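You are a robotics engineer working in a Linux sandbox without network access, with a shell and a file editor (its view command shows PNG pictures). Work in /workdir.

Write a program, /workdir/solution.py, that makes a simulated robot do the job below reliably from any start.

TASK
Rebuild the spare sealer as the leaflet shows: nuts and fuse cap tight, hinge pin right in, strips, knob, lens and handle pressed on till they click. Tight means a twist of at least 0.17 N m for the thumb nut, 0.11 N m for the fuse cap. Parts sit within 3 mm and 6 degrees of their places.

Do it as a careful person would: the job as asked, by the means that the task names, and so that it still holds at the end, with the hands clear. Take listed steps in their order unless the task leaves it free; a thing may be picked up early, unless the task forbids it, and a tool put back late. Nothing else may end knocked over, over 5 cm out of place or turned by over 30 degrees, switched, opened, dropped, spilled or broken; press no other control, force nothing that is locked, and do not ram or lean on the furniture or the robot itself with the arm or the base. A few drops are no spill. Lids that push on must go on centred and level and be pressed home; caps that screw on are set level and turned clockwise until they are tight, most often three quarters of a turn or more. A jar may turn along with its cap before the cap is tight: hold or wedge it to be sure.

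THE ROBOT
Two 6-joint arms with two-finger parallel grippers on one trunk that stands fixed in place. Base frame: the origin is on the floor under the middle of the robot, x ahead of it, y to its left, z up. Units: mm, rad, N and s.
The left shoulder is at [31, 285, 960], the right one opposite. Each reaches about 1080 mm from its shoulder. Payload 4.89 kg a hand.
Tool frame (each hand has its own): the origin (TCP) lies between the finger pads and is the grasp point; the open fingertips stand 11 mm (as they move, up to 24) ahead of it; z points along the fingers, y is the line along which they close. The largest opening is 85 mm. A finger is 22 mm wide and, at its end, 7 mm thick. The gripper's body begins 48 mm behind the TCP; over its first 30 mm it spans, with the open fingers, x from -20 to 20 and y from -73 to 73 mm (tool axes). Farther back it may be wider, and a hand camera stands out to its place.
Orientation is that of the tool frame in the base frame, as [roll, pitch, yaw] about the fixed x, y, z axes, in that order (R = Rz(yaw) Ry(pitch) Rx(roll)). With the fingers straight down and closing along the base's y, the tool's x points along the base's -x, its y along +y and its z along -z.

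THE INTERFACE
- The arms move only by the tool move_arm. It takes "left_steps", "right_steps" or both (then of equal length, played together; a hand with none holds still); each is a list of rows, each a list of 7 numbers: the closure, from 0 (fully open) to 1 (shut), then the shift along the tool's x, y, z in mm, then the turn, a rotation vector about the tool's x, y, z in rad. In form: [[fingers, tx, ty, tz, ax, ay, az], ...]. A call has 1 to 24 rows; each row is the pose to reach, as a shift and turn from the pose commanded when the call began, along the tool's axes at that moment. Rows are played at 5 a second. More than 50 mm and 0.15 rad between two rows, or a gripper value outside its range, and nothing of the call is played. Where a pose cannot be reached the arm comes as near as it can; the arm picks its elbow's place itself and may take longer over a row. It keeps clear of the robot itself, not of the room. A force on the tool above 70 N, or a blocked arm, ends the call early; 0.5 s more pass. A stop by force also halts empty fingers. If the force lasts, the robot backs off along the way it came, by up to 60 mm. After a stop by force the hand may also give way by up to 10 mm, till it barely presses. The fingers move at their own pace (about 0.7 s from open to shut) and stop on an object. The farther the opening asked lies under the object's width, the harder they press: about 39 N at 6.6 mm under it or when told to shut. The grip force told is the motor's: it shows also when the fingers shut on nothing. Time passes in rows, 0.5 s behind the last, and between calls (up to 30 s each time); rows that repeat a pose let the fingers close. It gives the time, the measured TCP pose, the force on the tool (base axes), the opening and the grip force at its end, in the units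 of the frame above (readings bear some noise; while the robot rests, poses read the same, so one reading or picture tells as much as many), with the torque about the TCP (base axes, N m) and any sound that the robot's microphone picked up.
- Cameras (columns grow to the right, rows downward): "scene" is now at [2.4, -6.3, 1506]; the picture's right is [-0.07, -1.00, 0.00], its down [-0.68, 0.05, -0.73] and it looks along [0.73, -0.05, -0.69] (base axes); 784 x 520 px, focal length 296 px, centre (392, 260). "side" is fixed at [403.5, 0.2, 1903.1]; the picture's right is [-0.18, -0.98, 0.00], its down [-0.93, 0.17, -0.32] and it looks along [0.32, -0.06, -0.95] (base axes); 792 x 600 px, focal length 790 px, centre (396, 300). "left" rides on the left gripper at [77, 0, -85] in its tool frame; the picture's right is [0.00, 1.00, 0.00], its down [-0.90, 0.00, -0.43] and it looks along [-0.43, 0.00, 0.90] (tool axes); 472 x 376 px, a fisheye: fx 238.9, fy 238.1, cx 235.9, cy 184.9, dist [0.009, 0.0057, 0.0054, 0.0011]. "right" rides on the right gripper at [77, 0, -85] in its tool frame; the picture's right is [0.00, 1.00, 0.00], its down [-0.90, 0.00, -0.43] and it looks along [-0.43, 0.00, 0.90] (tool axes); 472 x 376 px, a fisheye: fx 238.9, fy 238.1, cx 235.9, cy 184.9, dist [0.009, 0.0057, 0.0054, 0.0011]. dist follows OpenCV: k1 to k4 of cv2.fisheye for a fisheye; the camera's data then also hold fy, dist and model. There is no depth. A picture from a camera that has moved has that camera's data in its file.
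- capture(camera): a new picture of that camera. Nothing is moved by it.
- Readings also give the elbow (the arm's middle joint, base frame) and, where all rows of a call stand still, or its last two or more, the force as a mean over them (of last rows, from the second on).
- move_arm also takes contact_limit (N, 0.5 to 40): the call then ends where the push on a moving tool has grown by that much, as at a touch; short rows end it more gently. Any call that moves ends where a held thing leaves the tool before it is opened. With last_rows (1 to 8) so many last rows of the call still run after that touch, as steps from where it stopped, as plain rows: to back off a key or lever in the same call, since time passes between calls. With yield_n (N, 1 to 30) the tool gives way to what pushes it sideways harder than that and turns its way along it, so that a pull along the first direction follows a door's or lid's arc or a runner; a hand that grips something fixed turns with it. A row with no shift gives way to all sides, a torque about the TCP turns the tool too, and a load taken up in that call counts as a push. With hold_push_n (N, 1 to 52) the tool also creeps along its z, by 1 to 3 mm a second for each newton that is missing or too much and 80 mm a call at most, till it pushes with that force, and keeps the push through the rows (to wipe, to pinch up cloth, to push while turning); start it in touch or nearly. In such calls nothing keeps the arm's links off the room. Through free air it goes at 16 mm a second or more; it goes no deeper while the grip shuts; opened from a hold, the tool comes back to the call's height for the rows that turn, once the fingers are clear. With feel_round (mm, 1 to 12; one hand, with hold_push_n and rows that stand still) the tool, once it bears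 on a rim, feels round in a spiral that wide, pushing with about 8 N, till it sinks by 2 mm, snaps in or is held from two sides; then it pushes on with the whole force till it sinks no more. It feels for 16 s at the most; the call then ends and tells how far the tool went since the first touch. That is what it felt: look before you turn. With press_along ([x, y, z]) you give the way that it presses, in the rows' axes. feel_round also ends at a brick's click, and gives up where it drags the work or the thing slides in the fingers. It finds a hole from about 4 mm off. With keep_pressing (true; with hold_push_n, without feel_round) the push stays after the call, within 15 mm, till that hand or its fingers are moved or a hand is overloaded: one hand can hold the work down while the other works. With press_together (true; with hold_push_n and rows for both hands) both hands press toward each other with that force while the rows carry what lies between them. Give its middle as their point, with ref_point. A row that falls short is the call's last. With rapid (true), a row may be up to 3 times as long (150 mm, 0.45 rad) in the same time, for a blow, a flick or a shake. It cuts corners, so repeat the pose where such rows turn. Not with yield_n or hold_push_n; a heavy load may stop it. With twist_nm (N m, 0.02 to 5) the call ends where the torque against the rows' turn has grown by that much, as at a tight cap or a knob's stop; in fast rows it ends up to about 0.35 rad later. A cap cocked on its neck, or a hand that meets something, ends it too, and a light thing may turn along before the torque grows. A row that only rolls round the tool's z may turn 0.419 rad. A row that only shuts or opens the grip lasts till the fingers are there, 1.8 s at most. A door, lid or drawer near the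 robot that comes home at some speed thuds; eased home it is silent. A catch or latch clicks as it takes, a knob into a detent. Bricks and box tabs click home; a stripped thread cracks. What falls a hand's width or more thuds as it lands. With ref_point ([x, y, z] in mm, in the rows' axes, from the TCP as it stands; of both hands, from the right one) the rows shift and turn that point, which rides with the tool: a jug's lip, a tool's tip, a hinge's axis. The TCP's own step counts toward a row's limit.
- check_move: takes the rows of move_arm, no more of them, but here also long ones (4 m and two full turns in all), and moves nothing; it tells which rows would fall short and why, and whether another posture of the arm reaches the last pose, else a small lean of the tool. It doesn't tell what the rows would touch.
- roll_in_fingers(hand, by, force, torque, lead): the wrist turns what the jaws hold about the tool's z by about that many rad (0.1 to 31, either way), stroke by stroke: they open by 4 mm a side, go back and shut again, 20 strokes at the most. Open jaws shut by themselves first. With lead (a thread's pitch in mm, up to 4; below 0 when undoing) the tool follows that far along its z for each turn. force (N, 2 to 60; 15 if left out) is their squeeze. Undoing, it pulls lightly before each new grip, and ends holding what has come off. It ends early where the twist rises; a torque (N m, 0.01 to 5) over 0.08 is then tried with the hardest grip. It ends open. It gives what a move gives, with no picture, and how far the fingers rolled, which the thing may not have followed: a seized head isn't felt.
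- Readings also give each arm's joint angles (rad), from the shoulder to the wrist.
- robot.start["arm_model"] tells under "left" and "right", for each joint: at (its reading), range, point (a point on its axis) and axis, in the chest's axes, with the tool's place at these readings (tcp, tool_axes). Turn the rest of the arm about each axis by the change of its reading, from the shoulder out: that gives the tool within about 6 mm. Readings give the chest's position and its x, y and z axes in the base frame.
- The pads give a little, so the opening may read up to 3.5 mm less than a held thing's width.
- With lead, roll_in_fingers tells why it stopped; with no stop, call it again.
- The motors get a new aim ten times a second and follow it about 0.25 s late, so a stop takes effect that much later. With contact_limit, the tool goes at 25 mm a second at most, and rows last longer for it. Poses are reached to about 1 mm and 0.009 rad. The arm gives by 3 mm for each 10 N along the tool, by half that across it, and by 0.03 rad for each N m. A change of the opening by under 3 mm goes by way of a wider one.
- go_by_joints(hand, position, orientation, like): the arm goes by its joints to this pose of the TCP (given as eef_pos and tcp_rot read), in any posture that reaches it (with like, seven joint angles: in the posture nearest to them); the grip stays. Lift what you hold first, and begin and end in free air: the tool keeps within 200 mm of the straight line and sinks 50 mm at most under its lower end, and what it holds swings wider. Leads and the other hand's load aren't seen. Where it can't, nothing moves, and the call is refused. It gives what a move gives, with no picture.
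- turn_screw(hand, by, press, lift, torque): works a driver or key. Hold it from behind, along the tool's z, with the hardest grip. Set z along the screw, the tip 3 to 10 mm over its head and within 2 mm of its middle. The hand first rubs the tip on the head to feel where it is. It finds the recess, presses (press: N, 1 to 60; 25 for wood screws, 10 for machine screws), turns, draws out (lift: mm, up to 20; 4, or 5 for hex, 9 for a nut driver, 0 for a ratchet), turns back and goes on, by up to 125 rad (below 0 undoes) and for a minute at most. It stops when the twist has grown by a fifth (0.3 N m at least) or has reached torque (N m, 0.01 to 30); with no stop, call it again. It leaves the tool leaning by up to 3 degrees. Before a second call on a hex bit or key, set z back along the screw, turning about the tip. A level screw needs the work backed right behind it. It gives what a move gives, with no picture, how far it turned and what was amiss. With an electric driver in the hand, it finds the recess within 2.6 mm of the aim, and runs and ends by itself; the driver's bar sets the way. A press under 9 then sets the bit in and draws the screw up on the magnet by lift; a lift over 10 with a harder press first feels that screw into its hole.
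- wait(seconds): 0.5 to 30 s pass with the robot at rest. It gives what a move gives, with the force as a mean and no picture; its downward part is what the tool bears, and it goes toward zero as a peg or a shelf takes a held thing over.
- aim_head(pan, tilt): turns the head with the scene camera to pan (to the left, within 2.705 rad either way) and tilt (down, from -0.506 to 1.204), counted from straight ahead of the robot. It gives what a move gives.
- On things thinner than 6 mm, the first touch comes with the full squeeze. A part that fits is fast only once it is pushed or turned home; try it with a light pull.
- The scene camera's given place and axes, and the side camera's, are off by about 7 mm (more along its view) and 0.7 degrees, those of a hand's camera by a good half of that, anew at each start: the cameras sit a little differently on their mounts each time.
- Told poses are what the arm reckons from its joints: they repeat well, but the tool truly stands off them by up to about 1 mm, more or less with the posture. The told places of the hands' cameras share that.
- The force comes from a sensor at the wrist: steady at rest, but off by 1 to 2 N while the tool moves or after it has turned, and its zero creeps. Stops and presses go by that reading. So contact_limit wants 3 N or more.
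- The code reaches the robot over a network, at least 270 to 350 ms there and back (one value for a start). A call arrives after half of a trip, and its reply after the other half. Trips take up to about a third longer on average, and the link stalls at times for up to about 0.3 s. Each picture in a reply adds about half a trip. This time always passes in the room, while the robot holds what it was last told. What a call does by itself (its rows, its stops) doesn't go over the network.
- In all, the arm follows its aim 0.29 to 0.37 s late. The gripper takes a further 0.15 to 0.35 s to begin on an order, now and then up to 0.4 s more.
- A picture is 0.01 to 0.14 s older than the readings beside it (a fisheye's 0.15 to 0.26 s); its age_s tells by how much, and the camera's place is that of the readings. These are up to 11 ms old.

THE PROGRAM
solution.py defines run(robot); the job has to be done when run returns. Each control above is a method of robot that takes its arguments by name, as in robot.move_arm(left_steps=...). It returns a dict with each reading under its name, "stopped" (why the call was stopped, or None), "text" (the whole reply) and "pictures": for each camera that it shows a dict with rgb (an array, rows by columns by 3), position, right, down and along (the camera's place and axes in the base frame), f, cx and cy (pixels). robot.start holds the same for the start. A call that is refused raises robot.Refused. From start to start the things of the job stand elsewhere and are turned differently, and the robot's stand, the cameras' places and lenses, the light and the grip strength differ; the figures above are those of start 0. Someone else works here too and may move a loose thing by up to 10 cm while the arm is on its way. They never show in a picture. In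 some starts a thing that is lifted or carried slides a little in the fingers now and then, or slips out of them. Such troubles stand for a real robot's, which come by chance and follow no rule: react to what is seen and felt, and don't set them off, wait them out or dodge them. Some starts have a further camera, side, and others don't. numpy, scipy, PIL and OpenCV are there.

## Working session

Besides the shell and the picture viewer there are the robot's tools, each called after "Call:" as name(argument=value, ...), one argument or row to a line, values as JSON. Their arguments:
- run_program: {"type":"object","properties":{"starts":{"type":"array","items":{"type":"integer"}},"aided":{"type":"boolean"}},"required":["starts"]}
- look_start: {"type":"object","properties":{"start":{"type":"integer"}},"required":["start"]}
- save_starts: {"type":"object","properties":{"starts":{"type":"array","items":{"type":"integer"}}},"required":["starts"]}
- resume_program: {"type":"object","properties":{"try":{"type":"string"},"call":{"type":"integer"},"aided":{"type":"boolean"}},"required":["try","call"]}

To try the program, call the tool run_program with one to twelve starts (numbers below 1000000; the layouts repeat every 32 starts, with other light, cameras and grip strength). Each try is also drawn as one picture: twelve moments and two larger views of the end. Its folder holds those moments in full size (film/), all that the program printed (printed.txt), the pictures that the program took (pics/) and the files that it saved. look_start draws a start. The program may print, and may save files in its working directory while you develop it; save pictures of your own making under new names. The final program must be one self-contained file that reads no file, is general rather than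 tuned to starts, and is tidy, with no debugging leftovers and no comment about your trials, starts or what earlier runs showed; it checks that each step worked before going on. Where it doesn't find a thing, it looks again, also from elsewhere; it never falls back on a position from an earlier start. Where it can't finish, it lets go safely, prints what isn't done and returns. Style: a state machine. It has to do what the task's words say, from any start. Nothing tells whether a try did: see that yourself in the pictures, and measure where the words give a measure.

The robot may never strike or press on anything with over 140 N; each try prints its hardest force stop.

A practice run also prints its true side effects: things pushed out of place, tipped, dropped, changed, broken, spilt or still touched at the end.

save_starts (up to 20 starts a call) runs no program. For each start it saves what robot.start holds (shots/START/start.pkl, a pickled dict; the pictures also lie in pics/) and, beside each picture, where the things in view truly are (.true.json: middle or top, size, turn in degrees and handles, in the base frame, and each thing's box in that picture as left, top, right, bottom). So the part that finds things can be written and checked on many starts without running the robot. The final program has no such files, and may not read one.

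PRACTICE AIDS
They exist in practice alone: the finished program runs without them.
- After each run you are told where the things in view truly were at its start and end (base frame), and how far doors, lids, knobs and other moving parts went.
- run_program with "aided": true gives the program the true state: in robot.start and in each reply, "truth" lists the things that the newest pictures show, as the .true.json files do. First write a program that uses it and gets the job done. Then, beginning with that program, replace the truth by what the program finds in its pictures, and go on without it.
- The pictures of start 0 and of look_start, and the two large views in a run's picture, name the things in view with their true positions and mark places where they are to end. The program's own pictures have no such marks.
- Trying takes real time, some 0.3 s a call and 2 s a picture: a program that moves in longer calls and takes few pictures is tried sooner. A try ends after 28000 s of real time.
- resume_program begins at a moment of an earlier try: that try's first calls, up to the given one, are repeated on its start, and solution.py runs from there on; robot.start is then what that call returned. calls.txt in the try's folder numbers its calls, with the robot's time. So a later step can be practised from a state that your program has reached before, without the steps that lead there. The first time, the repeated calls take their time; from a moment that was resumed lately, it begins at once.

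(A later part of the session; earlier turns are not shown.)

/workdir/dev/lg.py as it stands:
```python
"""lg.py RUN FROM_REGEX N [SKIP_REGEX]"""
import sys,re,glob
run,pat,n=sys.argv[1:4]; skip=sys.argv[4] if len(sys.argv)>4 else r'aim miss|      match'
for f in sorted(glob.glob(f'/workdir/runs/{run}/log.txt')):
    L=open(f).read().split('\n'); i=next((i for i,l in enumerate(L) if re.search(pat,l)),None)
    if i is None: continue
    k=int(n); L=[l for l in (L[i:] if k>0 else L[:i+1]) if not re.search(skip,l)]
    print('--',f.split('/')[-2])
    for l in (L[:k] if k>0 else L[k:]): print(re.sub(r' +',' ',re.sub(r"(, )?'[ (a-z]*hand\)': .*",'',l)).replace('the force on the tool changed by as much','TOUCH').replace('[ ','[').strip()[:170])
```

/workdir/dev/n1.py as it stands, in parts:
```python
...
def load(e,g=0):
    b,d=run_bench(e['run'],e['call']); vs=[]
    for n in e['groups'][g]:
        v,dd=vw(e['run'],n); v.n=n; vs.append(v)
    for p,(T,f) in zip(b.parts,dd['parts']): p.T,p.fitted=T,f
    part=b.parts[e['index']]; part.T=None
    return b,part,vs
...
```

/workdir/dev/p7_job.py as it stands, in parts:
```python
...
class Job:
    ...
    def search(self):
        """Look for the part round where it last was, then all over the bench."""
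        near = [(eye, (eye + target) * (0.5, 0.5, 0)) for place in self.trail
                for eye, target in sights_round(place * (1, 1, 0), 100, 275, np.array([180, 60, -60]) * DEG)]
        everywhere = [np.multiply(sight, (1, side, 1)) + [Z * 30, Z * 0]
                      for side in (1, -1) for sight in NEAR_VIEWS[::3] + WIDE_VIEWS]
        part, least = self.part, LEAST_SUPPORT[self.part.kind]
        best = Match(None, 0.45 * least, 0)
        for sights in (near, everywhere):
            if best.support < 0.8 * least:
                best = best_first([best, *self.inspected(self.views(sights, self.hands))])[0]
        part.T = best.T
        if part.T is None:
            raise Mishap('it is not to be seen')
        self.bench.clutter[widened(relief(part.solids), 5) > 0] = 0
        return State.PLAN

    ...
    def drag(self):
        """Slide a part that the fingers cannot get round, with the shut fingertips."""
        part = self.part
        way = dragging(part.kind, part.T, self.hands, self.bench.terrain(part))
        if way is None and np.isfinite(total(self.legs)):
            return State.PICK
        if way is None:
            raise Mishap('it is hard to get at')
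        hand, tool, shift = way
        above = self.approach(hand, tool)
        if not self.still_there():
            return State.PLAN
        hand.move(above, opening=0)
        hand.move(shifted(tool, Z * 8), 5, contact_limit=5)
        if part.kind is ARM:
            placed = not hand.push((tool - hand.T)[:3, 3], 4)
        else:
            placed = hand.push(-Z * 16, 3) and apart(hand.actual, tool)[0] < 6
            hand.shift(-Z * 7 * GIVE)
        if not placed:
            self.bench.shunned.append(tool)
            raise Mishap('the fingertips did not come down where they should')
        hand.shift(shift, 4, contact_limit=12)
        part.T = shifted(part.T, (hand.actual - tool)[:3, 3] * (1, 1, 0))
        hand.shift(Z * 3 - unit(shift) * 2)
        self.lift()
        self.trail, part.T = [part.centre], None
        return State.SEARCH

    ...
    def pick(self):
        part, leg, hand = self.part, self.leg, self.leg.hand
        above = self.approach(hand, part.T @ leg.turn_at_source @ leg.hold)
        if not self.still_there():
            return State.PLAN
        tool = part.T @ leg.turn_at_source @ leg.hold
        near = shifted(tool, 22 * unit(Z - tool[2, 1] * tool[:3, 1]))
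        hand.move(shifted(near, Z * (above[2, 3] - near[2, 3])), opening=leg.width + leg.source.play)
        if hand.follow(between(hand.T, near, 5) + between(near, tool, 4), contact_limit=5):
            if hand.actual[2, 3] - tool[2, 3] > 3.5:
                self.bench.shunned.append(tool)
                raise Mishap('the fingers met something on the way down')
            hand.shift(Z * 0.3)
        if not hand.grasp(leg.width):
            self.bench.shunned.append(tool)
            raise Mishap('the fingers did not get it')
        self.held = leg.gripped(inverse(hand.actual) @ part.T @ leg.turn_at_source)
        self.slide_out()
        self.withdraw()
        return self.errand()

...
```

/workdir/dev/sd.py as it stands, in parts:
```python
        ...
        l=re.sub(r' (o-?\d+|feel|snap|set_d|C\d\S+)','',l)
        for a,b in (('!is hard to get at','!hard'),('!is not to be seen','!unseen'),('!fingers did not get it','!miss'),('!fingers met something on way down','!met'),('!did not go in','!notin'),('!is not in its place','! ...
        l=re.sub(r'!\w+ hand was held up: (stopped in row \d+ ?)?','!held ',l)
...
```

Call:
run_program(
  starts=[104,121,122,123,124,125,126,127,128,129,130,139],
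  aided=true,
)

```text
start 104: the program ran to its end; ended at 2355 s after 1076 calls; force stops 0; side effects: none; picture: runs/020_start104/film.png
truly, at the start (base frame, mm): ceramic bush middle [784.0, -241.0, 747.0], turned -84.0 degrees; ceramic bush middle [776.0, -384.0, 747.0], turned -77.0 degrees; insulating bar middle [986.0, -267.0, 747.0], turned 87.0 degrees; heating element middle [690.0, -140.0, 749.0], turned -90.0 degrees; glass cloth cover middle [879.0, 96.0, 749.0], turned 170.0 degrees; timer module middle [649.0, 284.0, 757.0], turned -2.0 degrees; cartridge fuse middle [727.0, -406.0, 759.0], turned 179.0 degrees; rubber buffer middle [752.0, -509.0, 761.0], turned -2.0 degrees; spare sealer arm middle [650.0, -161.0, 776.0], turned -90.0 degrees; hinge pin middle [609.0, -449.0, 746.0], turned 164.0 degrees; thumb nut middle [874.0, -393.0, 746.0], turned 11.0 degrees; thumb nut middle [941.0, -560.0, 746.0], turned -118.0 degrees; clamp strip middle [884.0, 185.0, 753.0], turned -3.0 degrees; clamp strip middle [783.0, 262.0, 753.0], turned -4.0 degrees; timer knob middle [788.0, -614.0, 749.0], turned 62.0 degrees; fuse cap middle [881.0, -489.0, 754.0], turned 36.0 degrees
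truly, at the end (base frame, mm): ceramic bush middle [893.0, -25.0, 797.0], turned 101.0 degrees; ceramic bush middle [893.0, -265.0, 797.0], turned -102.0 degrees; insulating bar middle [892.0, -146.0, 797.0], turned 90.0 degrees; heating element middle [893.0, -145.0, 807.0], turned -90.0 degrees; glass cloth cover middle [894.0, -146.0, 799.0], turned -90.0 degrees; timer module middle [825.0, -60.0, 807.0], turned -90.0 degrees; cartridge fuse middle [825.0, -160.0, 809.0], turned 157.0 degrees; rubber buffer middle [893.0, 15.0, 811.0], turned 37.0 degrees; spare sealer arm middle [650.0, -161.0, 776.0], turned -90.0 degrees; hinge pin middle [609.0, -449.0, 746.0], turned 164.0 degrees; thumb nut middle [893.0, -25.0, 816.0], turned 59.0 degrees; thumb nut middle [893.0, -265.0, 816.0], turned -134.0 degrees; clamp strip middle [872.0, -145.0, 805.0], turned 90.0 degrees; clamp strip middle [914.0, -145.0, 805.0], turned 90.0 degrees; timer knob middle [827.0, -60.0, 825.0], turned -152.0 degrees; fuse cap middle [825.0, -160.0, 818.0], turned 61.0 degrees

start 121: the program ran to its end; ended at 2224 s after 1031 calls; force stops 0; side effects: none; picture: runs/020_start121/film.png
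truly, at the start (base frame, mm): ceramic bush middle [922.0, -435.0, 747.0], turned 149.0 degrees; ceramic bush middle [967.0, -201.0, 747.0], turned -20.0 degrees; insulating bar middle [864.0, 144.0, 748.0], turned 4.0 degrees; heating element middle [702.0, -160.0, 761.0], turned -90.0 degrees; glass cloth cover middle [903.0, 112.0, 749.0], turned -169.0 degrees; timer module middle [724.0, 225.0, 757.0], turned 132.0 degrees; cartridge fuse middle [749.0, -476.0, 759.0], turned -164.0 degrees; rubber buffer middle [964.0, -108.0, 761.0], turned -51.0 degrees; spare sealer arm middle [650.0, -161.0, 776.0], turned -90.0 degrees; hinge pin middle [687.0, -565.0, 746.0], turned -180.0 degrees; thumb nut middle [802.0, -450.0, 746.0], turned -84.0 degrees; thumb nut middle [869.0, -397.0, 746.0], turned 77.0 degrees; clamp strip middle [953.0, 222.0, 753.0], turned 14.0 degrees; clamp strip middle [812.0, 301.0, 753.0], turned -9.0 degrees; timer knob middle [860.0, -632.0, 749.0], turned 135.0 degrees; fuse cap middle [896.0, -552.0, 754.0], turned -53.0 degrees
truly, at the end (base frame, mm): ceramic bush middle [893.0, -25.0, 797.0], turned 150.0 degrees; ceramic bush middle [893.0, -265.0, 797.0], turned -114.0 degrees; insulating bar middle [893.0, -145.0, 797.0], turned 90.0 degrees; heating element middle [893.0, -144.0, 807.0], turned -90.0 degrees; glass cloth cover middle [893.0, -144.0, 799.0], turned -90.0 degrees; timer module middle [825.0, -59.0, 807.0], turned -90.0 degrees; cartridge fuse middle [825.0, -160.0, 809.0], turned -140.0 degrees; rubber buffer middle [893.0, 16.0, 811.0], turned 170.0 degrees; spare sealer arm middle [650.0, -161.0, 776.0], turned -90.0 degrees; thumb nut middle [893.0, -265.0, 816.0], turned -92.0 degrees; thumb nut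 middle [893.0, -25.0, 816.0], turned -149.0 degrees; clamp strip middle [872.0, -145.0, 805.0], turned -90.0 degrees; clamp strip middle [914.0, -145.0, 805.0], turned -90.0 degrees; timer knob middle [827.0, -59.0, 825.0], turned 175.0 degrees; fuse cap middle [825.0, -160.0, 818.0], turned -79.0 degrees; lamp lens middle [825.0, -225.0, 798.0], turned 6.0 degrees

start 122: the program ran to its end; ended at 2332 s after 1037 calls; force stops 0; side effects: none; picture: runs/020_start122/film.png
truly, at the start (base frame, mm): ceramic bush middle [609.0, -24.0, 747.0], turned -125.0 degrees; ceramic bush middle [918.0, -222.0, 747.0], turned -157.0 degrees; insulating bar middle [979.0, -76.0, 747.0], turned 97.0 degrees; heating element middle [679.0, -7.0, 749.0], turned -89.0 degrees; glass cloth cover middle [827.0, 259.0, 749.0], turned 174.0 degrees; timer module middle [653.0, 272.0, 757.0], turned 17.0 degrees; cartridge fuse middle [614.0, -220.0, 759.0], turned -60.0 degrees; rubber buffer middle [941.0, -347.0, 761.0], turned 169.0 degrees; spare sealer arm middle [778.0, -69.0, 766.0], turned -88.0 degrees; hinge pin middle [734.0, -312.0, 746.0], turned -80.0 degrees; thumb nut middle [979.0, -251.0, 746.0], turned -41.0 degrees; thumb nut middle [859.0, -370.0, 746.0], turned -34.0 degrees; clamp strip middle [856.0, 323.0, 753.0], turned 0.0 degrees; clamp strip middle [918.0, 428.0, 753.0], turned 152.0 degrees; timer knob middle [694.0, -387.0, 749.0], turned 19.0 degrees; fuse cap middle [903.0, -478.0, 754.0], turned -112.0 degrees
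truly, at the end (base frame, mm): ceramic bush middle [893.0, -115.0, 797.0], turned -22.0 degrees; ceramic bush middle [894.0, 125.0, 797.0], turned 113.0 degrees; insulating bar middle [893.0, 5.0, 797.0], turned 90.0 degrees; heating element middle [893.0, 5.0, 807.0], turned -90.0 degrees; glass cloth cover middle [894.0, 5.0, 799.0], turned 90.0 degrees; timer module middle [826.0, 90.0, 807.0], turned -90.0 degrees; cartridge fuse middle [825.0, -10.0, 809.0], turned -121.0 degrees; rubber buffer middle [894.0, 166.0, 811.0], turned -67.0 degrees; spare sealer arm middle [778.0, -69.0, 766.0], turned -88.0 degrees; hinge pin middle [734.0, -312.0, 746.0], turned -80.0 degrees; thumb nut middle [893.0, 125.0, 816.0], turned -13.0 degrees; thumb nut middle [893.0, -115.0, 816.0], turned 7.0 degrees; clamp strip middle [914.0, 5.0, 805.0], turned -90.0 degrees; clamp strip middle [872.0, 5.0, 805.0], turned 90.0 degrees; timer knob middle [828.0, 90.0, 825.0], turned -58.0 degrees; fuse cap middle [825.0, -10.0, 818.0], turned -25.0 degrees

start 123: the program ran to its end; ended at 1915 s after 871 calls; force stops 0; side effects: none; picture: runs/020_start123/film.png
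truly, at the start (base frame, mm): ceramic bush middle [744.0, -257.0, 747.0], turned -94.0 degrees; ceramic bush middle [858.0, -280.0, 747.0], turned -16.0 degrees; insulating bar middle [740.0, -10.0, 765.0], turned -90.0 degrees; heating element middle [702.0, -10.0, 761.0], turned -90.0 degrees; glass cloth cover middle [835.0, 240.0, 749.0], turned 3.0 degrees; timer module middle [697.0, 405.0, 757.0], turned 117.0 degrees; cartridge fuse middle [628.0, -290.0, 759.0], turned 14.0 degrees; rubber buffer middle [948.0, -213.0, 761.0], turned 67.0 degrees; spare sealer arm middle [650.0, -12.0, 776.0], turned -90.0 degrees; hinge pin middle [671.0, -413.0, 746.0], turned -78.0 degrees; thumb nut middle [898.0, -248.0, 746.0], turned -93.0 degrees; thumb nut middle [939.0, -342.0, 746.0], turned 43.0 degrees; clamp strip middle [755.0, 329.0, 753.0], turned 5.0 degrees; clamp strip middle [971.0, 448.0, 753.0], turned 79.0 degrees; timer knob middle [795.0, -408.0, 749.0], turned -11.0 degrees; fuse cap middle [850.0, -513.0, 754.0], turned -2.0 degrees
truly, at the end (base frame, mm):

start 124: the program ran to its end; ended at 3219 s after 1518 calls; force stops 0; side effects: none; picture: runs/020_start124/film.png
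truly, at the start (base frame, mm): ceramic bush middle [730.0, -544.0, 747.0], turned 140.0 degrees; ceramic bush middle [766.0, -232.0, 747.0], turned -145.0 degrees; insulating bar middle [740.0, -160.0, 765.0], turned -90.0 degrees; heating element middle [702.0, -160.0, 761.0], turned -90.0 degrees; glass cloth cover middle [864.0, 105.0, 749.0], turned 8.0 degrees; timer module middle [765.0, 6.0, 757.0], turned -89.0 degrees; cartridge fuse middle [787.0, -478.0, 759.0], turned 73.0 degrees; rubber buffer middle [988.0, -273.0, 761.0], turned 78.0 degrees; spare sealer arm middle [650.0, -161.0, 776.0], turned -90.0 degrees; hinge pin middle [619.0, -453.0, 746.0], turned 167.0 degrees; thumb nut middle [906.0, -420.0, 746.0], turned -34.0 degrees; thumb nut middle [880.0, -498.0, 746.0], turned -60.0 degrees; clamp strip middle [824.0, 218.0, 753.0], turned -2.0 degrees; clamp strip middle [797.0, 305.0, 753.0], turned -8.0 degrees; timer knob middle [829.0, -589.0, 749.0], turned 26.0 degrees; fuse cap middle [860.0, -656.0, 754.0], turned 166.0 degrees
truly, at the end (base frame, mm): ceramic bush middle [893.0, -25.0, 797.0], turned -76.0 degrees; ceramic bush middle [893.0, -265.0, 797.0], turned 63.0 degrees; insulating bar middle [893.0, -145.0, 797.0], turned -90.0 degrees; heating element middle [893.0, -146.0, 807.0], turned -90.0 degrees; glass cloth cover middle [892.0, -146.0, 799.0], turned 90.0 degrees; timer module middle [825.0, -60.0, 807.0], turned -90.0 degrees; cartridge fuse middle [825.0, -160.0, 809.0], turned 105.0 degrees; rubber buffer middle [893.0, 16.0, 811.0], turned 61.0 degrees; spare sealer arm middle [650.0, -161.0, 776.0], turned -90.0 degrees; hinge pin middle [619.0, -453.0, 746.0], turned 167.0 degrees; thumb nut middle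 [893.0, -265.0, 816.0], turned -76.0 degrees; thumb nut middle [893.0, -25.0, 816.0], turned -42.0 degrees; clamp strip middle [872.0, -145.0, 805.0], turned 90.0 degrees; clamp strip middle [914.0, -145.0, 805.0], turned 90.0 degrees; timer knob middle [827.0, -60.0, 825.0], turned 122.0 degrees; fuse cap middle [825.0, -160.0, 818.0], turned -57.0 degrees

start 125: the program ran to its end; ended at 1637 s after 756 calls; force stops 0; side effects: none; picture: runs/020_start125/film.png
truly, at the start (base frame, mm): ceramic bush middle [629.0, -500.0, 747.0], turned 145.0 degrees; ceramic bush middle [1005.0, -504.0, 747.0], turned -165.0 degrees; insulating bar middle [740.0, -110.0, 765.0], turned -90.0 degrees; heating element middle [702.0, -110.0, 761.0], turned -90.0 degrees; glass cloth cover middle [849.0, 160.0, 749.0], turned 0.0 degrees; timer module middle [687.0, 165.0, 757.0], turned -9.0 degrees; cartridge fuse middle [644.0, -389.0, 759.0], turned -55.0 degrees; rubber buffer middle [780.0, -160.0, 761.0], turned 142.0 degrees; spare sealer arm middle [650.0, -112.0, 776.0], turned -90.0 degrees; hinge pin middle [679.0, -440.0, 757.0], turned -90.0 degrees; thumb nut middle [767.0, -343.0, 746.0], turned 141.0 degrees; thumb nut middle [880.0, -452.0, 746.0], turned -99.0 degrees; clamp strip middle [866.0, 232.0, 753.0], turned -4.0 degrees; clamp strip middle [931.0, 304.0, 753.0], turned 155.0 degrees; timer knob middle [789.0, -546.0, 749.0], turned -27.0 degrees; fuse cap middle [869.0, -565.0, 754.0], turned 173.0 degrees
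truly, at the end (base frame, mm): ceramic bush middle [893.0, -216.0, 797.0], turned 161.0 degrees; ceramic bush middle [893.0, 25.0, 797.0], turned -42.0 degrees; insulating bar middle [893.0, -95.0, 797.0], turned -90.0 degrees; heating element middle [893.0, -96.0, 807.0], turned -90.0 degrees; glass cloth cover middle [893.0, -95.0, 799.0], turned 90.0 degrees; timer module middle [799.0, -369.0, 757.0], turned -90.0 degrees; cartridge fuse middle [825.0, -110.0, 809.0], turned -34.0 degrees; rubber buffer middle [893.0, 65.0, 811.0], turned 87.0 degrees; spare sealer arm middle [650.0, -112.0, 776.0], turned -90.0 degrees; hinge pin middle [679.0, -440.0, 757.0], turned -90.0 degrees; thumb nut middle [893.0, 25.0, 816.0], turned 91.0 degrees; thumb nut middle [893.0, -215.0, 816.0], turned -39.0 degrees; clamp strip middle [914.0, -95.0, 805.0], turned 90.0 degrees; clamp strip middle [872.0, -95.0, 805.0], turned 90.0 degrees; timer knob middle [789.0, -546.0, 749.0], turned -27.0 degrees; fuse cap middle [869.0, -565.0, 754.0], turned 173.0 degrees

start 126: the program ran to its end; ended at 2537 s after 1131 calls; force stops 0; side effects: none; picture: runs/020_start126/film.png
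truly, at the start (base frame, mm): ceramic bush middle [672.0, -412.0, 747.0], turned -90.0 degrees; ceramic bush middle [775.0, -167.0, 747.0], turned 2.0 degrees; insulating bar middle [740.0, -10.0, 765.0], turned -90.0 degrees; heating element middle [702.0, -10.0, 761.0], turned -90.0 degrees; glass cloth cover middle [786.0, 239.0, 749.0], turned 0.0 degrees; timer module middle [652.0, 243.0, 757.0], turned 52.0 degrees; cartridge fuse middle [719.0, -275.0, 759.0], turned -84.0 degrees; rubber buffer middle [757.0, -419.0, 761.0], turned 33.0 degrees; spare sealer arm middle [650.0, -12.0, 776.0], turned -90.0 degrees; hinge pin middle [674.0, -304.0, 749.0], turned -66.0 degrees; thumb nut middle [892.0, -307.0, 746.0], turned -92.0 degrees; thumb nut middle [839.0, -321.0, 746.0], turned -23.0 degrees; clamp strip middle [942.0, 354.0, 753.0], turned -14.0 degrees; clamp strip middle [860.0, 424.0, 753.0], turned 15.0 degrees; timer knob middle [769.0, -363.0, 749.0], turned 48.0 degrees; fuse cap middle [864.0, -411.0, 754.0], turned -11.0 degrees
truly, at the end (base frame, mm): ceramic bush middle [893.0, 125.0, 797.0], turned -103.0 degrees; ceramic bush middle [893.0, -115.0, 797.0], turned 68.0 degrees; insulating bar middle [893.0, 5.0, 797.0], turned -90.0 degrees; heating element middle [893.0, 5.0, 807.0], turned -90.0 degrees; glass cloth cover middle [893.0, 6.0, 799.0], turned -90.0 degrees; timer module middle [825.0, 89.0, 807.0], turned -90.0 degrees; cartridge fuse middle [826.0, -11.0, 809.0], turned 165.0 degrees; rubber buffer middle [893.0, 165.0, 811.0], turned -157.0 degrees; spare sealer arm middle [650.0, -12.0, 776.0], turned -90.0 degrees; hinge pin middle [673.0, -304.0, 749.0], turned -66.0 degrees; thumb nut middle [893.0, 125.0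, 816.0], turned -84.0 degrees; thumb nut middle [893.0, -115.0, 816.0], turned 38.0 degrees; clamp strip middle [914.0, 5.0, 805.0], turned -90.0 degrees; clamp strip middle [872.0, 5.0, 805.0], turned -90.0 degrees; timer knob middle [827.0, 89.0, 825.0], turned 121.0 degrees; fuse cap middle [808.0, -624.0, 754.0], turned 143.0 degrees

start 127: the program ran to its end; ended at 2826 s after 1229 calls; force stops 0; side effects: none; picture: runs/020_start127/film.png
truly, at the start (base frame, mm): ceramic bush middle [951.0, -9.0, 747.0], turned 179.0 degrees; ceramic bush middle [851.0, -239.0, 747.0], turned 153.0 degrees; insulating bar middle [740.0, -10.0, 765.0], turned -90.0 degrees; heating element middle [702.0, -10.0, 761.0], turned -90.0 degrees; glass cloth cover middle [815.0, 252.0, 749.0], turned -1.0 degrees; timer module middle [731.0, 409.0, 757.0], turned 107.0 degrees; cartridge fuse middle [735.0, -255.0, 759.0], turned -83.0 degrees; rubber buffer middle [772.0, -452.0, 761.0], turned 90.0 degrees; spare sealer arm middle [650.0, -12.0, 776.0], turned -90.0 degrees; hinge pin middle [661.0, -310.0, 749.0], turned -106.0 degrees; thumb nut middle [780.0, -242.0, 746.0], turned 164.0 degrees; thumb nut middle [922.0, -364.0, 746.0], turned 11.0 degrees; clamp strip middle [865.0, 342.0, 753.0], turned -17.0 degrees; clamp strip middle [891.0, 442.0, 753.0], turned 171.0 degrees; timer knob middle [737.0, -353.0, 749.0], turned -10.0 degrees; fuse cap middle [849.0, -373.0, 754.0], turned 138.0 degrees
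truly, at the end (base frame, mm): ceramic bush middle [893.0, -116.0, 797.0], turned 157.0 degrees; ceramic bush middle [892.0, 124.0, 797.0], turned 146.0 degrees; insulating bar middle [893.0, 4.0, 797.0], turned -90.0 degrees; heating element middle [892.0, 4.0, 807.0], turned -90.0 degrees; glass cloth cover middle [892.0, 4.0, 799.0], turned -90.0 degrees; timer module middle [826.0, 89.0, 807.0], turned -90.0 degrees; cartridge fuse middle [825.0, -11.0, 809.0], turned -169.0 degrees; rubber buffer middle [894.0, 165.0, 811.0], turned -20.0 degrees; spare sealer arm middle [650.0, -12.0, 776.0], turned -90.0 degrees; hinge pin middle [661.0, -310.0, 749.0], turned -106.0 degrees; thumb nut middle [894.0, -115.0, 816.0], turned -33.0 degrees; thumb nut middle [893.0, 125.0, 816.0], turned -57.0 degrees; clamp strip middle [914.0, 5.0, 805.0], turned -90.0 degrees; clamp strip middle [872.0, 5.0, 805.0], turned 90.0 degrees; timer knob middle [828.0, 89.0, 825.0], turned 54.0 degrees; fuse cap middle [825.0, -10.0, 818.0], turned 105.0 degrees

start 128: the program ran to its end; ended at 2265 s after 1004 calls; force stops 0; side effects: none; picture: runs/020_start128/film.png
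truly, at the start (base frame, mm): ceramic bush middle [885.0, -496.0, 747.0], turned -21.0 degrees; ceramic bush middle [875.0, -334.0, 747.0], turned -55.0 degrees; insulating bar middle [769.0, -330.0, 749.0], turned -101.0 degrees; heating element middle [694.0, -111.0, 757.0], turned -88.0 degrees; glass cloth cover middle [837.0, 164.0, 749.0], turned 5.0 degrees; timer module middle [783.0, 272.0, 757.0], turned 180.0 degrees; cartridge fuse middle [675.0, -366.0, 759.0], turned -90.0 degrees; rubber buffer middle [838.0, -370.0, 761.0], turned 0.0 degrees; spare sealer arm middle [650.0, -111.0, 776.0], turned -90.0 degrees; hinge pin middle [661.0, -440.0, 756.0], turned -87.0 degrees; thumb nut middle [1060.0, -358.0, 746.0], turned 96.0 degrees; thumb nut middle [877.0, -445.0, 746.0], turned -41.0 degrees; clamp strip middle [840.0, 225.0, 753.0], turned 0.0 degrees; clamp strip middle [974.0, 323.0, 753.0], turned -26.0 degrees; timer knob middle [721.0, -493.0, 749.0], turned 157.0 degrees; fuse cap middle [815.0, -496.0, 754.0], turned 40.0 degrees
truly, at the end (base frame, mm): ceramic bush middle [893.0, 25.0, 797.0], turned 147.0 degrees; ceramic bush middle [887.0, -265.0, 820.0], turned 67.0 degrees; insulating bar middle [893.0, -95.0, 797.0], turned -90.0 degrees; heating element middle [893.0, -95.0, 807.0], turned -90.0 degrees; glass cloth cover middle [893.0, -96.0, 799.0], turned 91.0 degrees; timer module middle [825.0, -9.0, 807.0], turned -90.0 degrees; cartridge fuse middle [824.0, -110.0, 809.0], turned -70.0 degrees; rubber buffer middle [894.0, 66.0, 811.0], turned -89.0 degrees; spare sealer arm middle [650.0, -111.0, 776.0], turned -90.0 degrees; hinge pin middle [661.0, -440.0, 756.0], turned -87.0 degrees; thumb nut middle [893.0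, 25.0, 816.0], turned 66.0 degrees; thumb nut middle [843.0, -399.0, 752.0], turned 73.0 degrees; clamp strip middle [914.0, -95.0, 805.0], turned 90.0 degrees; clamp strip middle [872.0, -95.0, 805.0], turned -90.0 degrees; timer knob middle [827.0, -9.0, 825.0], turned -112.0 degrees; fuse cap middle [825.0, -110.0, 818.0], turned 128.0 degrees

start 129: the program ran to its end; ended at 2093 s after 995 calls; force stops 0; side effects: none; picture: runs/020_start129/film.png
truly, at the start (base frame, mm): ceramic bush middle [824.0, -580.0, 747.0], turned 149.0 degrees; ceramic bush middle [682.0, -534.0, 747.0], turned -72.0 degrees; insulating bar middle [762.0, -123.0, 747.0], turned -88.0 degrees; heating element middle [710.0, -200.0, 761.0], turned -86.0 degrees; glass cloth cover middle [887.0, 93.0, 749.0], turned -163.0 degrees; timer module middle [740.0, 93.0, 757.0], turned 29.0 degrees; cartridge fuse middle [742.0, -449.0, 759.0], turned 44.0 degrees; rubber buffer middle [987.0, -319.0, 761.0], turned -79.0 degrees; spare sealer arm middle [650.0, -162.0, 776.0], turned -90.0 degrees; hinge pin middle [656.0, -454.0, 749.0], turned -93.0 degrees; thumb nut middle [828.0, -384.0, 746.0], turned -92.0 degrees; thumb nut middle [814.0, -433.0, 746.0], turned 110.0 degrees; clamp strip middle [840.0, 193.0, 753.0], turned 13.0 degrees; clamp strip middle [752.0, 274.0, 753.0], turned 171.0 degrees; timer knob middle [830.0, -495.0, 749.0], turned -105.0 degrees; fuse cap middle [941.0, -499.0, 754.0], turned -115.0 degrees
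truly, at the end (base frame, mm):

start 130: the program ran to its end; ended at 2515 s after 1102 calls; force stops 0; side effects: none; picture: runs/020_start130/film.png
truly, at the start (base frame, mm): ceramic bush middle [762.0, -255.0, 747.0], turned 116.0 degrees; ceramic bush middle [1050.0, -396.0, 747.0], turned -55.0 degrees; insulating bar middle [740.0, -110.0, 765.0], turned -90.0 degrees; heating element middle [702.0, -110.0, 761.0], turned -90.0 degrees; glass cloth cover middle [912.0, 145.0, 749.0], turned -22.0 degrees; timer module middle [742.0, 159.0, 757.0], turned -119.0 degrees; cartridge fuse middle [694.0, -463.0, 759.0], turned 73.0 degrees; rubber buffer middle [940.0, -347.0, 761.0], turned 55.0 degrees; spare sealer arm middle [650.0, -112.0, 776.0], turned -90.0 degrees; hinge pin middle [750.0, -471.0, 746.0], turned -128.0 degrees; thumb nut middle [799.0, -337.0, 746.0], turned -74.0 degrees; thumb nut middle [896.0, -449.0, 746.0], turned -129.0 degrees; clamp strip middle [704.0, 235.0, 753.0], turned -5.0 degrees; clamp strip middle [965.0, 311.0, 753.0], turned 13.0 degrees; timer knob middle [739.0, -571.0, 749.0], turned 148.0 degrees; fuse cap middle [748.0, -384.0, 754.0], turned -151.0 degrees
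truly, at the end (base frame, mm): ceramic bush middle [893.0, -215.0, 797.0], turned 177.0 degrees; ceramic bush middle [892.0, 25.0, 797.0], turned -49.0 degrees; insulating bar middle [893.0, -96.0, 797.0], turned -90.0 degrees; heating element middle [893.0, -95.0, 807.0], turned -90.0 degrees; glass cloth cover middle [892.0, -95.0, 799.0], turned -90.0 degrees; timer module middle [826.0, -11.0, 807.0], turned -90.0 degrees; cartridge fuse middle [825.0, -110.0, 809.0], turned -128.0 degrees; rubber buffer middle [894.0, 65.0, 811.0], turned 81.0 degrees; spare sealer arm middle [650.0, -112.0, 776.0], turned -90.0 degrees; hinge pin middle [750.0, -471.0, 746.0], turned -128.0 degrees; thumb nut middle [893.0, -215.0, 816.0], turned 81.0 degrees; thumb nut middle [893.0, 25.0, 816.0], turned 65.0 degrees; clamp strip middle [914.0, -95.0, 805.0], turned 90.0 degrees; clamp strip middle [872.0, -95.0, 805.0], turned -90.0 degrees; timer knob middle [828.0, -11.0, 825.0], turned -173.0 degrees; fuse cap middle [829.0, -371.0, 754.0], turned 91.0 degrees

start 139: the program ran to its end; ended at 1817 s after 833 calls; force stops 0; side effects: none; picture: runs/020_start139/film.png
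truly, at the start (base frame, mm): ceramic bush middle [945.0, 122.0, 747.0], turned -17.0 degrees; ceramic bush middle [849.0, 240.0, 747.0], turned 119.0 degrees; insulating bar middle [504.0, 544.0, 753.0], turned 134.0 degrees; heating element middle [610.0, 383.0, 761.0], turned -45.0 degrees; glass cloth cover middle [516.0, 677.0, 749.0], turned 40.0 degrees; timer module middle [479.0, 875.0, 757.0], turned -110.0 degrees; cartridge fuse middle [903.0, 237.0, 759.0], turned 66.0 degrees; rubber buffer middle [796.0, 270.0, 761.0], turned -111.0 degrees; spare sealer arm middle [574.0, 345.0, 776.0], turned -45.0 degrees; hinge pin middle [773.0, 118.0, 746.0], turned 137.0 degrees; thumb nut middle [892.0, 302.0, 746.0], turned -151.0 degrees; thumb nut middle [947.0, 285.0, 746.0], turned -117.0 degrees; clamp strip middle [476.0, 732.0, 753.0], turned 47.0 degrees; clamp strip middle [395.0, 769.0, 753.0], turned -134.0 degrees; timer knob middle [953.0, 229.0, 749.0], turned 145.0 degrees; fuse cap middle [1013.0, 238.0, 754.0], turned 130.0 degrees
truly, at the end (base frame, mm): ceramic bush middle [818.0, 444.0, 797.0], turned 137.0 degrees; ceramic bush middle [650.0, 614.0, 797.0], turned 67.0 degrees; insulating bar middle [734.0, 530.0, 797.0], turned 135.0 degrees; heating element middle [734.0, 529.0, 807.0], turned -45.0 degrees; glass cloth cover middle [734.0, 530.0, 799.0], turned -45.0 degrees; timer module middle [626.0, 542.0, 807.0], turned -45.0 degrees; cartridge fuse middle [697.0, 470.0, 809.0], turned 158.0 degrees; rubber buffer middle [620.0, 643.0, 811.0], turned 106.0 degrees; spare sealer arm middle [574.0, 345.0, 776.0], turned -45.0 degrees; hinge pin middle [773.0, 118.0, 746.0], turned 137.0 degrees; thumb nut middle [649.0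, 614.0, 816.0], turned -76.0 degrees; thumb nut middle [819.0, 444.0, 816.0], turned -125.0 degrees; clamp strip middle [749.0, 544.0, 805.0], turned -45.0 degrees; clamp strip middle [719.0, 514.0, 805.0], turned 135.0 degrees; timer knob middle [628.0, 543.0, 825.0], turned 10.0 degrees; fuse cap middle [696.0, 470.0, 818.0], turned 118.0 degrees
```

```bash
cd /workdir && python3 dev/sm.py '020*' '!.*!|NONE|drag|F-' 420 | sed -e 's/ feel//g' -e 's/fingers met something on way down/met/g' -e 's/is not to be seen/unseen/g' -e 's/fingers did not get it/miss/g' -e 's/is no longer where was/gone/g' -e 's/is hard to get at/hard/g' -e 's/ C[0-9]([0-9.,]*)[0-9]*$//' -e 's/ cpu.*//'; grep -c SABOTAGE runs/020*/log.txt | cut -d: -f2 | tr '\n' ' '
```

```text
-- 020_start104 check 14 t2352.0 call1074
10 fuse #664 r0 !drop F(z73 t0/0 e62) press !could not be pressed home F(z72 t0/0 e62) press !could not be pressed home F(z73 t0/0 e62) r0 !miss F(z68 t0/0 e2) r0 o28 o-1
11 module #813 r0 !drop F(z15 t156/155 e1) l3>l4>r0 set_d r0>r4>r0 !gone F(z18 t0/0 e1) l1 o12 o0
14 knob #1017 r0 !drop F(z62 t85/85 e2) r4w17>r5 set_d r5 o13 o10 snap o1 C1(0.3,0.5)80 !TIME
-- 020_start121 check 14 t2220.8 call1029
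1 bush #73 r2 !drop F(z9 t90/90 e2) NONE drag F(z7 t0/0 e2) r7 o39 o18 o-1
4 nut #199 r0 !drop F(z60 t155/180 e5) NONE drag F(z56 t180/180 e2) r5>r7>l4 set_d r7>l4 set_d l4 o20 o16 o6 T27
5 nut #433 r0 !drop F(z56 t180/180 e1) r6p4>r7>r5 !met F(z56 t180/180 e1) NONE drag F(z56 t180) r7>r7>r5 set_d H(-2,6,-2d) r7>r5 r7>r5 set_d r5 o19 o6 T34
14 knob #985 r0 !drop F(z9 t0/0 e1) r0 o13 snap o1 C1(0.7,0.3)88 !TIME
-- 020_start122 check 14 t2329.5 call1035
0 bar #50 r15p7>r2 drag F(z7 t0/0 e1) l7 o9 o0
3 element #196 l2w18>l2 set_d l2 l2 SLIP !left hand was held up: stopped in row 8  F(z21 t0/0 e1) l2 o26 o5 C4(1.0,5.1)77 !is not in its place press
4 nut #279 r2 !drop F(z6 t0/0 e2) NONE drag F(z6 t0/0 e2) NONE drag F(z6 t0/0 e2) NONE drag F(z6 t0/0 e2) NONE drag F(z6 t0/0 e1) r5p7>l0 set_d l0 o20 o6 T26
5 nut #477 r0 !gone F(z6 t0/0 e2) r0 !drop F(z6 t180/180 e2) r7>r5 set_d r5 r5 o20 o6 T32
11 module #793 l0 !drop F(z59 t147/33 e10) l3>l4>l0 set_d l4>l0 !gone F(z18 t0/0 e1) l1 o12 o1
14 knob #985 r0 !drop F(z87 t90/90 e2) r5 o13 snap o0 C1(0.7,1.5)87 !TIME
-- 020_start123 check 14 t1911.8 call869
5 nut #305 r1 !drop F(z6 t180/180 e1) NONE drag F(z6 t180) r7>r5 set_d r5 o19 o6 T33
10 fuse #592 r0 !drop F(z5 t90) NONE drag F(z5 t90) l10p7 o28 o22 o-1
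14 knob #811 r0 !drop F(z9 t180) r6>l5 set_d l5 o13 snap o0 C1(0.9,0.0)63 !TIME
-- 020_start124 check 14 t3215.5 call1516
4 nut #198 r0 !drop F(z62 t157/25 e4) l4>r4 set_d r4 o20 o15 o-3 !does not get tight F(z73 t1/180 e3) !does not get tight F(z73 t0/180 e3) r1 o-4 o19 o13 o-3 T2 !does not get tight F(z72 t0/180 e4) !GAVE UP
5 nut #867 r0 !drop F(z56 t0/0 e1) r6 !met F(z61 t175/0 e5) r11p7>r4 set_d r4 o19 o0 !does not get tight F(z73 t0/180 e3) !does not get tight F(z73 t0/180 e3) !GAVE UP
14 knob #1473 r0 !drop F(z9 t0/0 e1) r0 o13 snap o1 C1(0.6,0.3)89 !TIME
-- 020_start125 finish 11 t1627.7 call752
11 module #650 r0 !drop o19 o19 !did not go in set_d !did not come down on table set_d !did not come down on table set_d !did not come down on table set_d !did not come down on table set_d !did not come down on table set_d !did not come down on table set_d !did not come down on table set_d !did not come down on table set_d !did not come down on table set_d !did not come down on table set_d !did not come down on 
-- 020_start126 check 14 t2534.6 call1129
2 bush #122 r2 !drop F(z57 t0/0 e1) press !met F(z57 t0/0 e1) press !met F(z57 t0/0 e1) r2 o0 o39 o20 o1
5 nut #319 r0 !gone F(z6 t0/0 e1) r0 !drop F(z82 t0/0 e2) T28
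10 fuse #563 r0 !drop F(z5 t90/90 e1) r12>r8 drag F(z5 t90/90 e1) r9p7 o28 o0
11 module #628 r1 !drop F(z16 t109/71 e10) r11p7>l4>l0 drag set_d l4>l0 !gone F(z18 t0/0 e0) l0 o12 o0
13 cap #764 r0 !drop moved:None !unseen moved:None !unseen moved:None F(z13 t90/0 e128) NONE drag !fingertips did not come down where they  F(z14 t90/0 e129) NONE drag !fingertips did not come down where they  F(z14 t90/0 e127) NONE drag !fingertips did not come down where they  !GAVE UP
14 knob #1085 r0 !drop F(z9 t0/0 e2) r0 o13 o9 snap o1 C1(0.9,0.4)88 !TIME
-- 020_start127 check 14 t2823.8 call1227
2 bush #129 NONE drag F(z7 t0/0 e2) NONE drag F(z7 t0/0 e1) r9 !drop F(z7 t0/0 e1) NONE drag F(z7 t0/0 e1) NONE drag F(z7 t0/0 e1) NONE drag F(z7 t0/0 e1) r4 o39 o19 o0
5 nut #417 r0 !drop F(z59 t36/141 e3) r10 H(-2,-2,3d) o19 o0 !does not get tight F(z73 t0/180 e3) !does not get tight F(z73 t0/180 e3) r1 o-3 o20 o13 o-4 !does not get tight F(z73 t1/180 e3) !does not get tight !GAVE UP
14 knob #1184 r0 !drop F(z9 t0/0 e2) r0 o13 snap o0 C1(0.6,0.7)88 !TIME
-- 020_start128 check 14 t2262.1 call1002
2 bush #118 r1 !drop F(z81 t90/90 e2) NONE drag F(z81 t90/90 e1) NONE drag F(z81 t90/90 e2) NONE drag !hard F(z81 t90/90 e2) NONE drag !hard F(z81 t90/90 e2) NONE drag !hard !GAVE UP
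5 nut #468 r0 !drop F(z83 t0/90 e202) !is not on its thread moved:None F(z83 t0/90 e202) !is not on its thread moved:None F(z83 t0/90 e202) r0 !miss moved:None F(z83 t0/90 e202) r1 !miss !GAVE UP
9 buffer #664 r1 !gone F(z8 t90/90 e1) r6 !drop F(z8 t90/90 e1) r2w42>l5 set_d l5 o16 o0
14 knob #959 r0 !drop F(z9 t0/0 e2) r1 o13 snap o1 C1(0.7,1.1)92 !TIME
-- 020_start129 check 14 t2090.6 call993
5 nut #464 r0 !drop F(z56 t0/0 e2) r3 !met F(z56 t0/0 e2) r3 o19 o17 o6 T27
11 module #754 r0 !drop H(2,11,1d) o11 o9 o8 !did not go in o8 set_d r1 !met F(z18 t0) r3 o12 o1
14 knob #949 r0 !drop F(z11 t90) r5 o14 snap o0 C1(0.4,0.5)78 !TIME
-- 020_start130 check 14 t2511.6 call1100
13 cap #856 r0 !drop F(z13 t90/90 e1) r4w27>r4 set_d r4 o28 o25 o25 !did not go in o25 o28 o27 o26 !did not go in o26 set_d r4 o28 o26 o25 !did not go in o25 o28 o26 o26 !did not go in o26 set_d r4 o28 o25 o25 !did not go in o25 o27 o25 o24 !did not go in o24 set_d r4 r4 o28 o25 o25 !did not go in o25 o28 o25 o25 !did not go in o25 set_d r4 o28 o24 o24 !did not go in o24 o
14 knob #1062 r0 !drop F(z9 t0/0 e1) r0 o13 snap o1 o0 C1(0.6,0.8)87 !TIME
-- 020_start139 check 14 t1813.5 call831
14 knob #776 l0 !drop F(z60 t90/90 e1) l5w17>l5 set_d l5 o13 snap o1 o0 C1(1.0,1.4)95 !TIME
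10 10 10 10 10 7 10 10 10 10 10 10 
```

```bash
cd /workdir && for a in "104 10" "128 5" "126 13"; do set -- $a; awk -v k=$2 '/^==/{on=($3==k)} on && /^(HUNT|FOUND|SABOT)/' runs/020_start$1/log.txt | sed -e 's/  */ /g' -e 's/ dir [-0-9]*//g' -e 's/tilt /t/g' | cut -c1-130 | head -9; echo; done; python3 dev/lg.py 020_start125 '== insert 11' 34 | cut -c1-140 | grep -v SEAT
```

```text
SABOTAGE 12 17 [-63.32 -63.8 120.52]
HUNT 15 0.47 [-60.9 -57.2 68.1] t0; 0.41 [-60.9 -57.3 68.9] t1; 0.38 [-38. 0.1 65.6] t0;
HUNT 18 0.48 [-60.9 -57.1 68.1] t0; 0.46 [-60.8 -57.1 68.1] t0; 0.41 [-60.9 -57.1 68.9] t1;
HUNT 15 0.44 [-61. -56.8 68.1] t0; 0.41 [-60.9 -56.7 69.4] t1; 0.40 [-60.9 -56.7 69.3] t1;
HUNT 13 0.51 [-38.9 1.8 73.1] t0; 0.29 [ -10.3 -541.6 27.9] t85; 0.19 [ -24.8 -533.1 36.7] t87;
FOUND [-38.9 1.8 73.1] t0 true [[-61.7, -56.1, 68.6, -158, 0]]
HUNT 14 0.46 [-38.1 0.2 65.4] t0; 0.39 [-61.4 -57.1 68.8] t1; 0.38 [-61.4 -57.1 68.8] t1;
HUNT 15 0.44 [-61.1 -57. 68.1] t0; 0.40 [-61. -56.9 69.1] t1; 0.38 [-61.1 -57. 69.1] t1;
HUNT 17 0.49 [-60.8 -57.2 68.1] t0; 0.49 [-60.9 -57.3 68.1] t0; 0.43 [-60.9 -57.3 68.8] t1;

SABOTAGE 8 18 [ 19.5 -253.63 106.29]
HUNT 15 0.30 [ -19.7 -288.5 12.1] t90; 0.29 [ -19.7 -288.4 12.3] t90; 0.26 [ -92.9 -556. 34. ] t107;
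HUNT 18 0.42 [ 29.6 -104.9 83. ] t0; 0.37 [ -19.5 -288.2 12.1] t90; 0.34 [ -19.5 -288.3 11.8] t89;
HUNT 18 0.17 [ 44. -601.8 12.3] t90; 0.16 [ 46.2 -602.5 6.5] t0; 0.14 [ 42.5 -601.8 14.5] t56;
HUNT 18 0.14 [ 40.3 -603.7 6.5] t180; 0.13 [ 71.5 -568.5 6.5] t0; 0.13 [ 42.9 -568.7 6.5] t0;
FOUND [ 29.6 -104.9 83. ] t0 true [[31.7, 135.4, 75.3, 66, 0], [-17.7, -287.5, 11.3, 74, 90]]
HUNT 17 0.38 [ -19.3 -287.3 12.3] t90; 0.36 [ -19.5 -287.6 12.3] t90; 0.32 [ -19.6 -287.8 12.3] t92;
HUNT 17 0.44 [ 29.6 -104.9 82.7] t0; 0.39 [ -19.7 -288.3 12.1] t90; 0.38 [ -19.6 -288.2 12.2] t90;
FOUND [ 29.6 -104.9 82.7] t0 true [[31.7, 135.4, 75.3, 66, 0], [-17.7, -287.5, 11.3, 74, 90]]

SABOTAGE 13 24 [ -18.3 -201.68 153.75]
HUNT 9 0.16 [-103.6 -525.4 67. ] t82; 0.14 [-122.5 -527.6 63.3] t100; 0.11 [-127.4 -534.7 60.4] t55;
HUNT 18 0.16 [-179.1 -577.9 11.4] t91; 0.14 [-177.6 -577.4 13.5] t90; 0.13 [ 96.7 -588.2 9.7] t59;
HUNT 7 0.14 [-46.2 -60.5 35.4] t31; 0.10 [-212.6 -155.2 22.7] t78; 0.03 [-38.9 0.1 102. ] t0;
HUNT 17 0.16 [-177.9 -577.6 13.4] t90; 0.16 [-178. -577.5 13.4] t90; 0.13 [-176.2 -577.2 18.1] t82;
HUNT 16 0.19 [-178. -579.3 13.5] t90; 0.19 [-178. -579.4 13.5] t90; 0.18 [-179.4 -575.3 16.9] t105;
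HUNT 19 0.15 [-178.8 -577.5 13.5] t90; 0.14 [-122.7 -566.5 13.5] t90; 0.13 [-179.1 -577.1 13.4] t90;
HUNT 17 0.16 [-118.7 -566.5 13.5] t90; 0.15 [-179.3 -576.5 13.4] t90; 0.14 [-174.8 -592.9 13.4] t90;
HUNT 7 0.15 [-47.7 -68.7 39.6] t35; 0.10 [-48.6 -66.6 34.1] t81; 0.02 [-39.4 0.2 92. ] t5;

-- 020_start125
== insert 11 timer module t1400.7 call655 cpu87
SABOTAGE 14 18 [-52.91 122.86 103.29]
#656 t1404 r14 > [-52.5 122.3 102.7] F -0.9 -2.9 -1.0 M 0.4 -0.18 -0.02 g 44.1 40.8
#657 t1406 r3 > [-35.2 100.4 99. ] F -0.8 -2.5 -0.4 M 0.36 -0.16 -0.02 g 52.8 0.1
#658 t1408 r1 > [-35.1 100.3 99.2] F -0.6 -2.5 1.5 M 0.37 -0.14 -0.03 g 44.4 40.7
timer module: the right hand was held up: dropped on purpose
== recover 11 timer module t1408.5 call658 cpu88
#659 t1410 r1 > [-35.1 100.3 99.2] F -0.3 -2.4 1.9 M 0.34 -0.11 -0.02 g 44.4 39.9
== insert 11 timer module t1409.7 call659 cpu88
#660 t1412 r4 > [-35.2 100.3 99.3] F -0.6 -2.7 0.3 M 0.4 -0.16 -0.03 g 44.4 40.8
#661 capture right [[-47.2, 100.4, 76.8, -92, 6]]
HELD [-0.53 -0.04 -0.4 ] [-0.02 0. 0.04]
#662 t1414 r2 conta8 > [-35.1 100.3 99.2] F 0.4 -0.2 1.0 M 0.05 0.01 0.0 g 44.4 41.0 row 2: TOUCH
#663 capture right [[-47.2, 100.4, 76.8, -92, 6]]
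HELD [-0.02 -0.08 -0.03] [-0.02 0.03 0.04]
#664 t1416 r2 conta8 > [-35. 100.3 99.2] F 0.5 0.1 1.3 M 0.02 0.01 0.0 g 44.4 40.6 row 2: TOUCH
OVER [0.55 0. 18.74 0.04 0.01 -0.12]
#665 t1417 r12 conta4 > [-35. 100.3 99.2] F 0.6 0.0 0.7 M 0.03 0.06 0.0 g 44.4 40.4 row 3: TOUCH
OVER [0.55 0. 18.74 0.04 0.01 -0.12]
#666 t1435 r2 hold_8 feel_3 > [-34.9 97.3 99.1] F 2.6 -0.3 7.7 M 0.0 0.06 0.02 g 44.4 40.4 {' first touch': [0.0, -2.9, 0.0]}
#667 t1436 r1 > [-35.2 97.5 99.2] F 1.0 1.1 4.7 M 0.11 0.23 -0.04 g 44.4 40.5
OVER [0.5 -2.76 18.74 0.12 -0.26 -0.5 ]
OVER [0.5 -2.76 18.74 0.12 -0.26 -0.5 ]
timer module: it did not go in
== recover 11 timer module t1436.1 call667 cpu88
#668 t1437 r1 > [-35.1 97.2 99.1] F 0.4 1.2 5.0 M 0.05 0.14 -0.02 g 44.4 40.7
== set_down 11 timer module t1437.3 call668 cpu89
#669 t1443 r20 > [-48.6 -260.5 68.1] F -0.6 0.0 -0.3 M 0.0 -0.08 0.0 g 44.4 40.0
#670 capture right [[-61.1, -260.7, 45.8, -91, 7]]
HELD [-0.1 -0.05 -0.06] [-0.01 -0.08 0.02]
#671 t1445 r1 > [-51.9 -260.3 65.5] F 0.8 -0.4 -1.3 M 0.05 0.11 0.0 g 44.4 40.3
#672 t1447 r6 conta4 > [-52.1 -260. 41.6] F -0.8 -0.3 1.5 M 0.09 -0.16 -0.02 g 44.4 40.1 row 6: TOUCH
```

```bash
cd /workdir && python3 dev/sm.py '020*' '^(13|12|14) ' 900 | awk '{k=$2; s=""; for(i=1;i<=NF;i++) if($i ~ /^F\(/) s=s" "$(i+1); if(s) a[k]=a[k] s";"} END{for(k in a) print k,a[k]}'; cat dev/eps.py | head -30; cd dev; python3 eps.py '014*' '015*' '016*' '017*' '020*' | tail -1; python3 - <<'E'
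import pickle
eps=pickle.load(open('/workdir/dev/eps.pkl','rb'))
print(len(eps),[(k,e['run'][9:],e['index']) for k,e in enumerate(eps) if e['run'][:3]=='020' and (e['index']==13 or e['run'][9:] in('124','127') and e['index'] in (4,5))])
E
```

```text
cap  t0/0; t0/0; t90/90; t0); t90/90; t90/0 t90/0 t90/0; t0/0; t180/180; t180); t90/90; t0/0;
lens  t0); t0); t0); t90); t0); t176); t0); t0); t0); t0); t0);
knob  t85/85; t0/0; t90/90; t180); t0/0; t0/0; t0/0; t0/0; t90); t0/0; t90/90;
"""collect search episodes -> eps.pkl"""
import glob,re,pickle,sys,numpy as np
eps=[]
for f in sorted(sum((glob.glob(f'/workdir/runs/{g}/log.txt') for g in sys.argv[1:]),[])):
    run=f.split('/')[-2]; cur=None; seen=[]
    for l in open(f):
        if l.startswith('== search'): cur=dict(run=run,index=int(l.split()[2]),call=int(l.split()[-2][4:]),groups=[[]],true=None)
        elif l.startswith('=='):
            if cur and cur['true']:
                key=(cur['index'],np.array(cur['true'])[:,:3].sum(0))
                if not any(k[0]==key[0] and np.abs(k[1]-key[1]).max()<4 for k in seen): seen.append(key); cur['groups']=[g for g in cur['groups'] if g]; eps.append(cur)
            cur=None
        elif cur:
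            m=re.match(r' +#(\d+) capture \w+ (.*)',l)
            if m:
                cur['groups'][-1].append(int(m[1])); t=eval(m[2] or '[]')
                if len(t)>len(cur['true'] or []): cur['true']=t
            elif l.startswith('HUNT'): cur['groups'].append([])
            elif l.startswith('FOUND') and not cur['true'] and 'None' not in l:
                n=[float(x) for x in re.findall(r'-?\d+\.?\d*',l)]; cur['true']=[n[:3]+[n[4],n[3]]]; cur['guess']=1
pickle.dump(eps,open('/workdir/dev/eps.pkl','wb'))
import collections; print(len(eps),sorted(collections.Counter(e['index'] for e in eps).items()))
392 [(0, 36), (1, 18), (2, 23), (3, 32), (4, 17), (5, 24), (6, 33), (7, 34), (8, 27), (9, 13), (10, 14), (11, 14), (12, 11), (13, 12), (14, 18), (15, 26), (16, 21), (17, 19)]
392 [(262, '104', 13), (275, '121', 13), (290, '122', 13), (302, '123', 13), (306, '124', 4), (307, '124', 4), (308, '124', 5), (309, '124', 5), (314, '124', 13), (333, '126', 13), (341, '127', 4), (342, '127', 5), (343, '127', 5), (348, '127', 13), (360, '128', 13), (370, '129', 13), (380, '130', 13), (390, '139', 13)]
```

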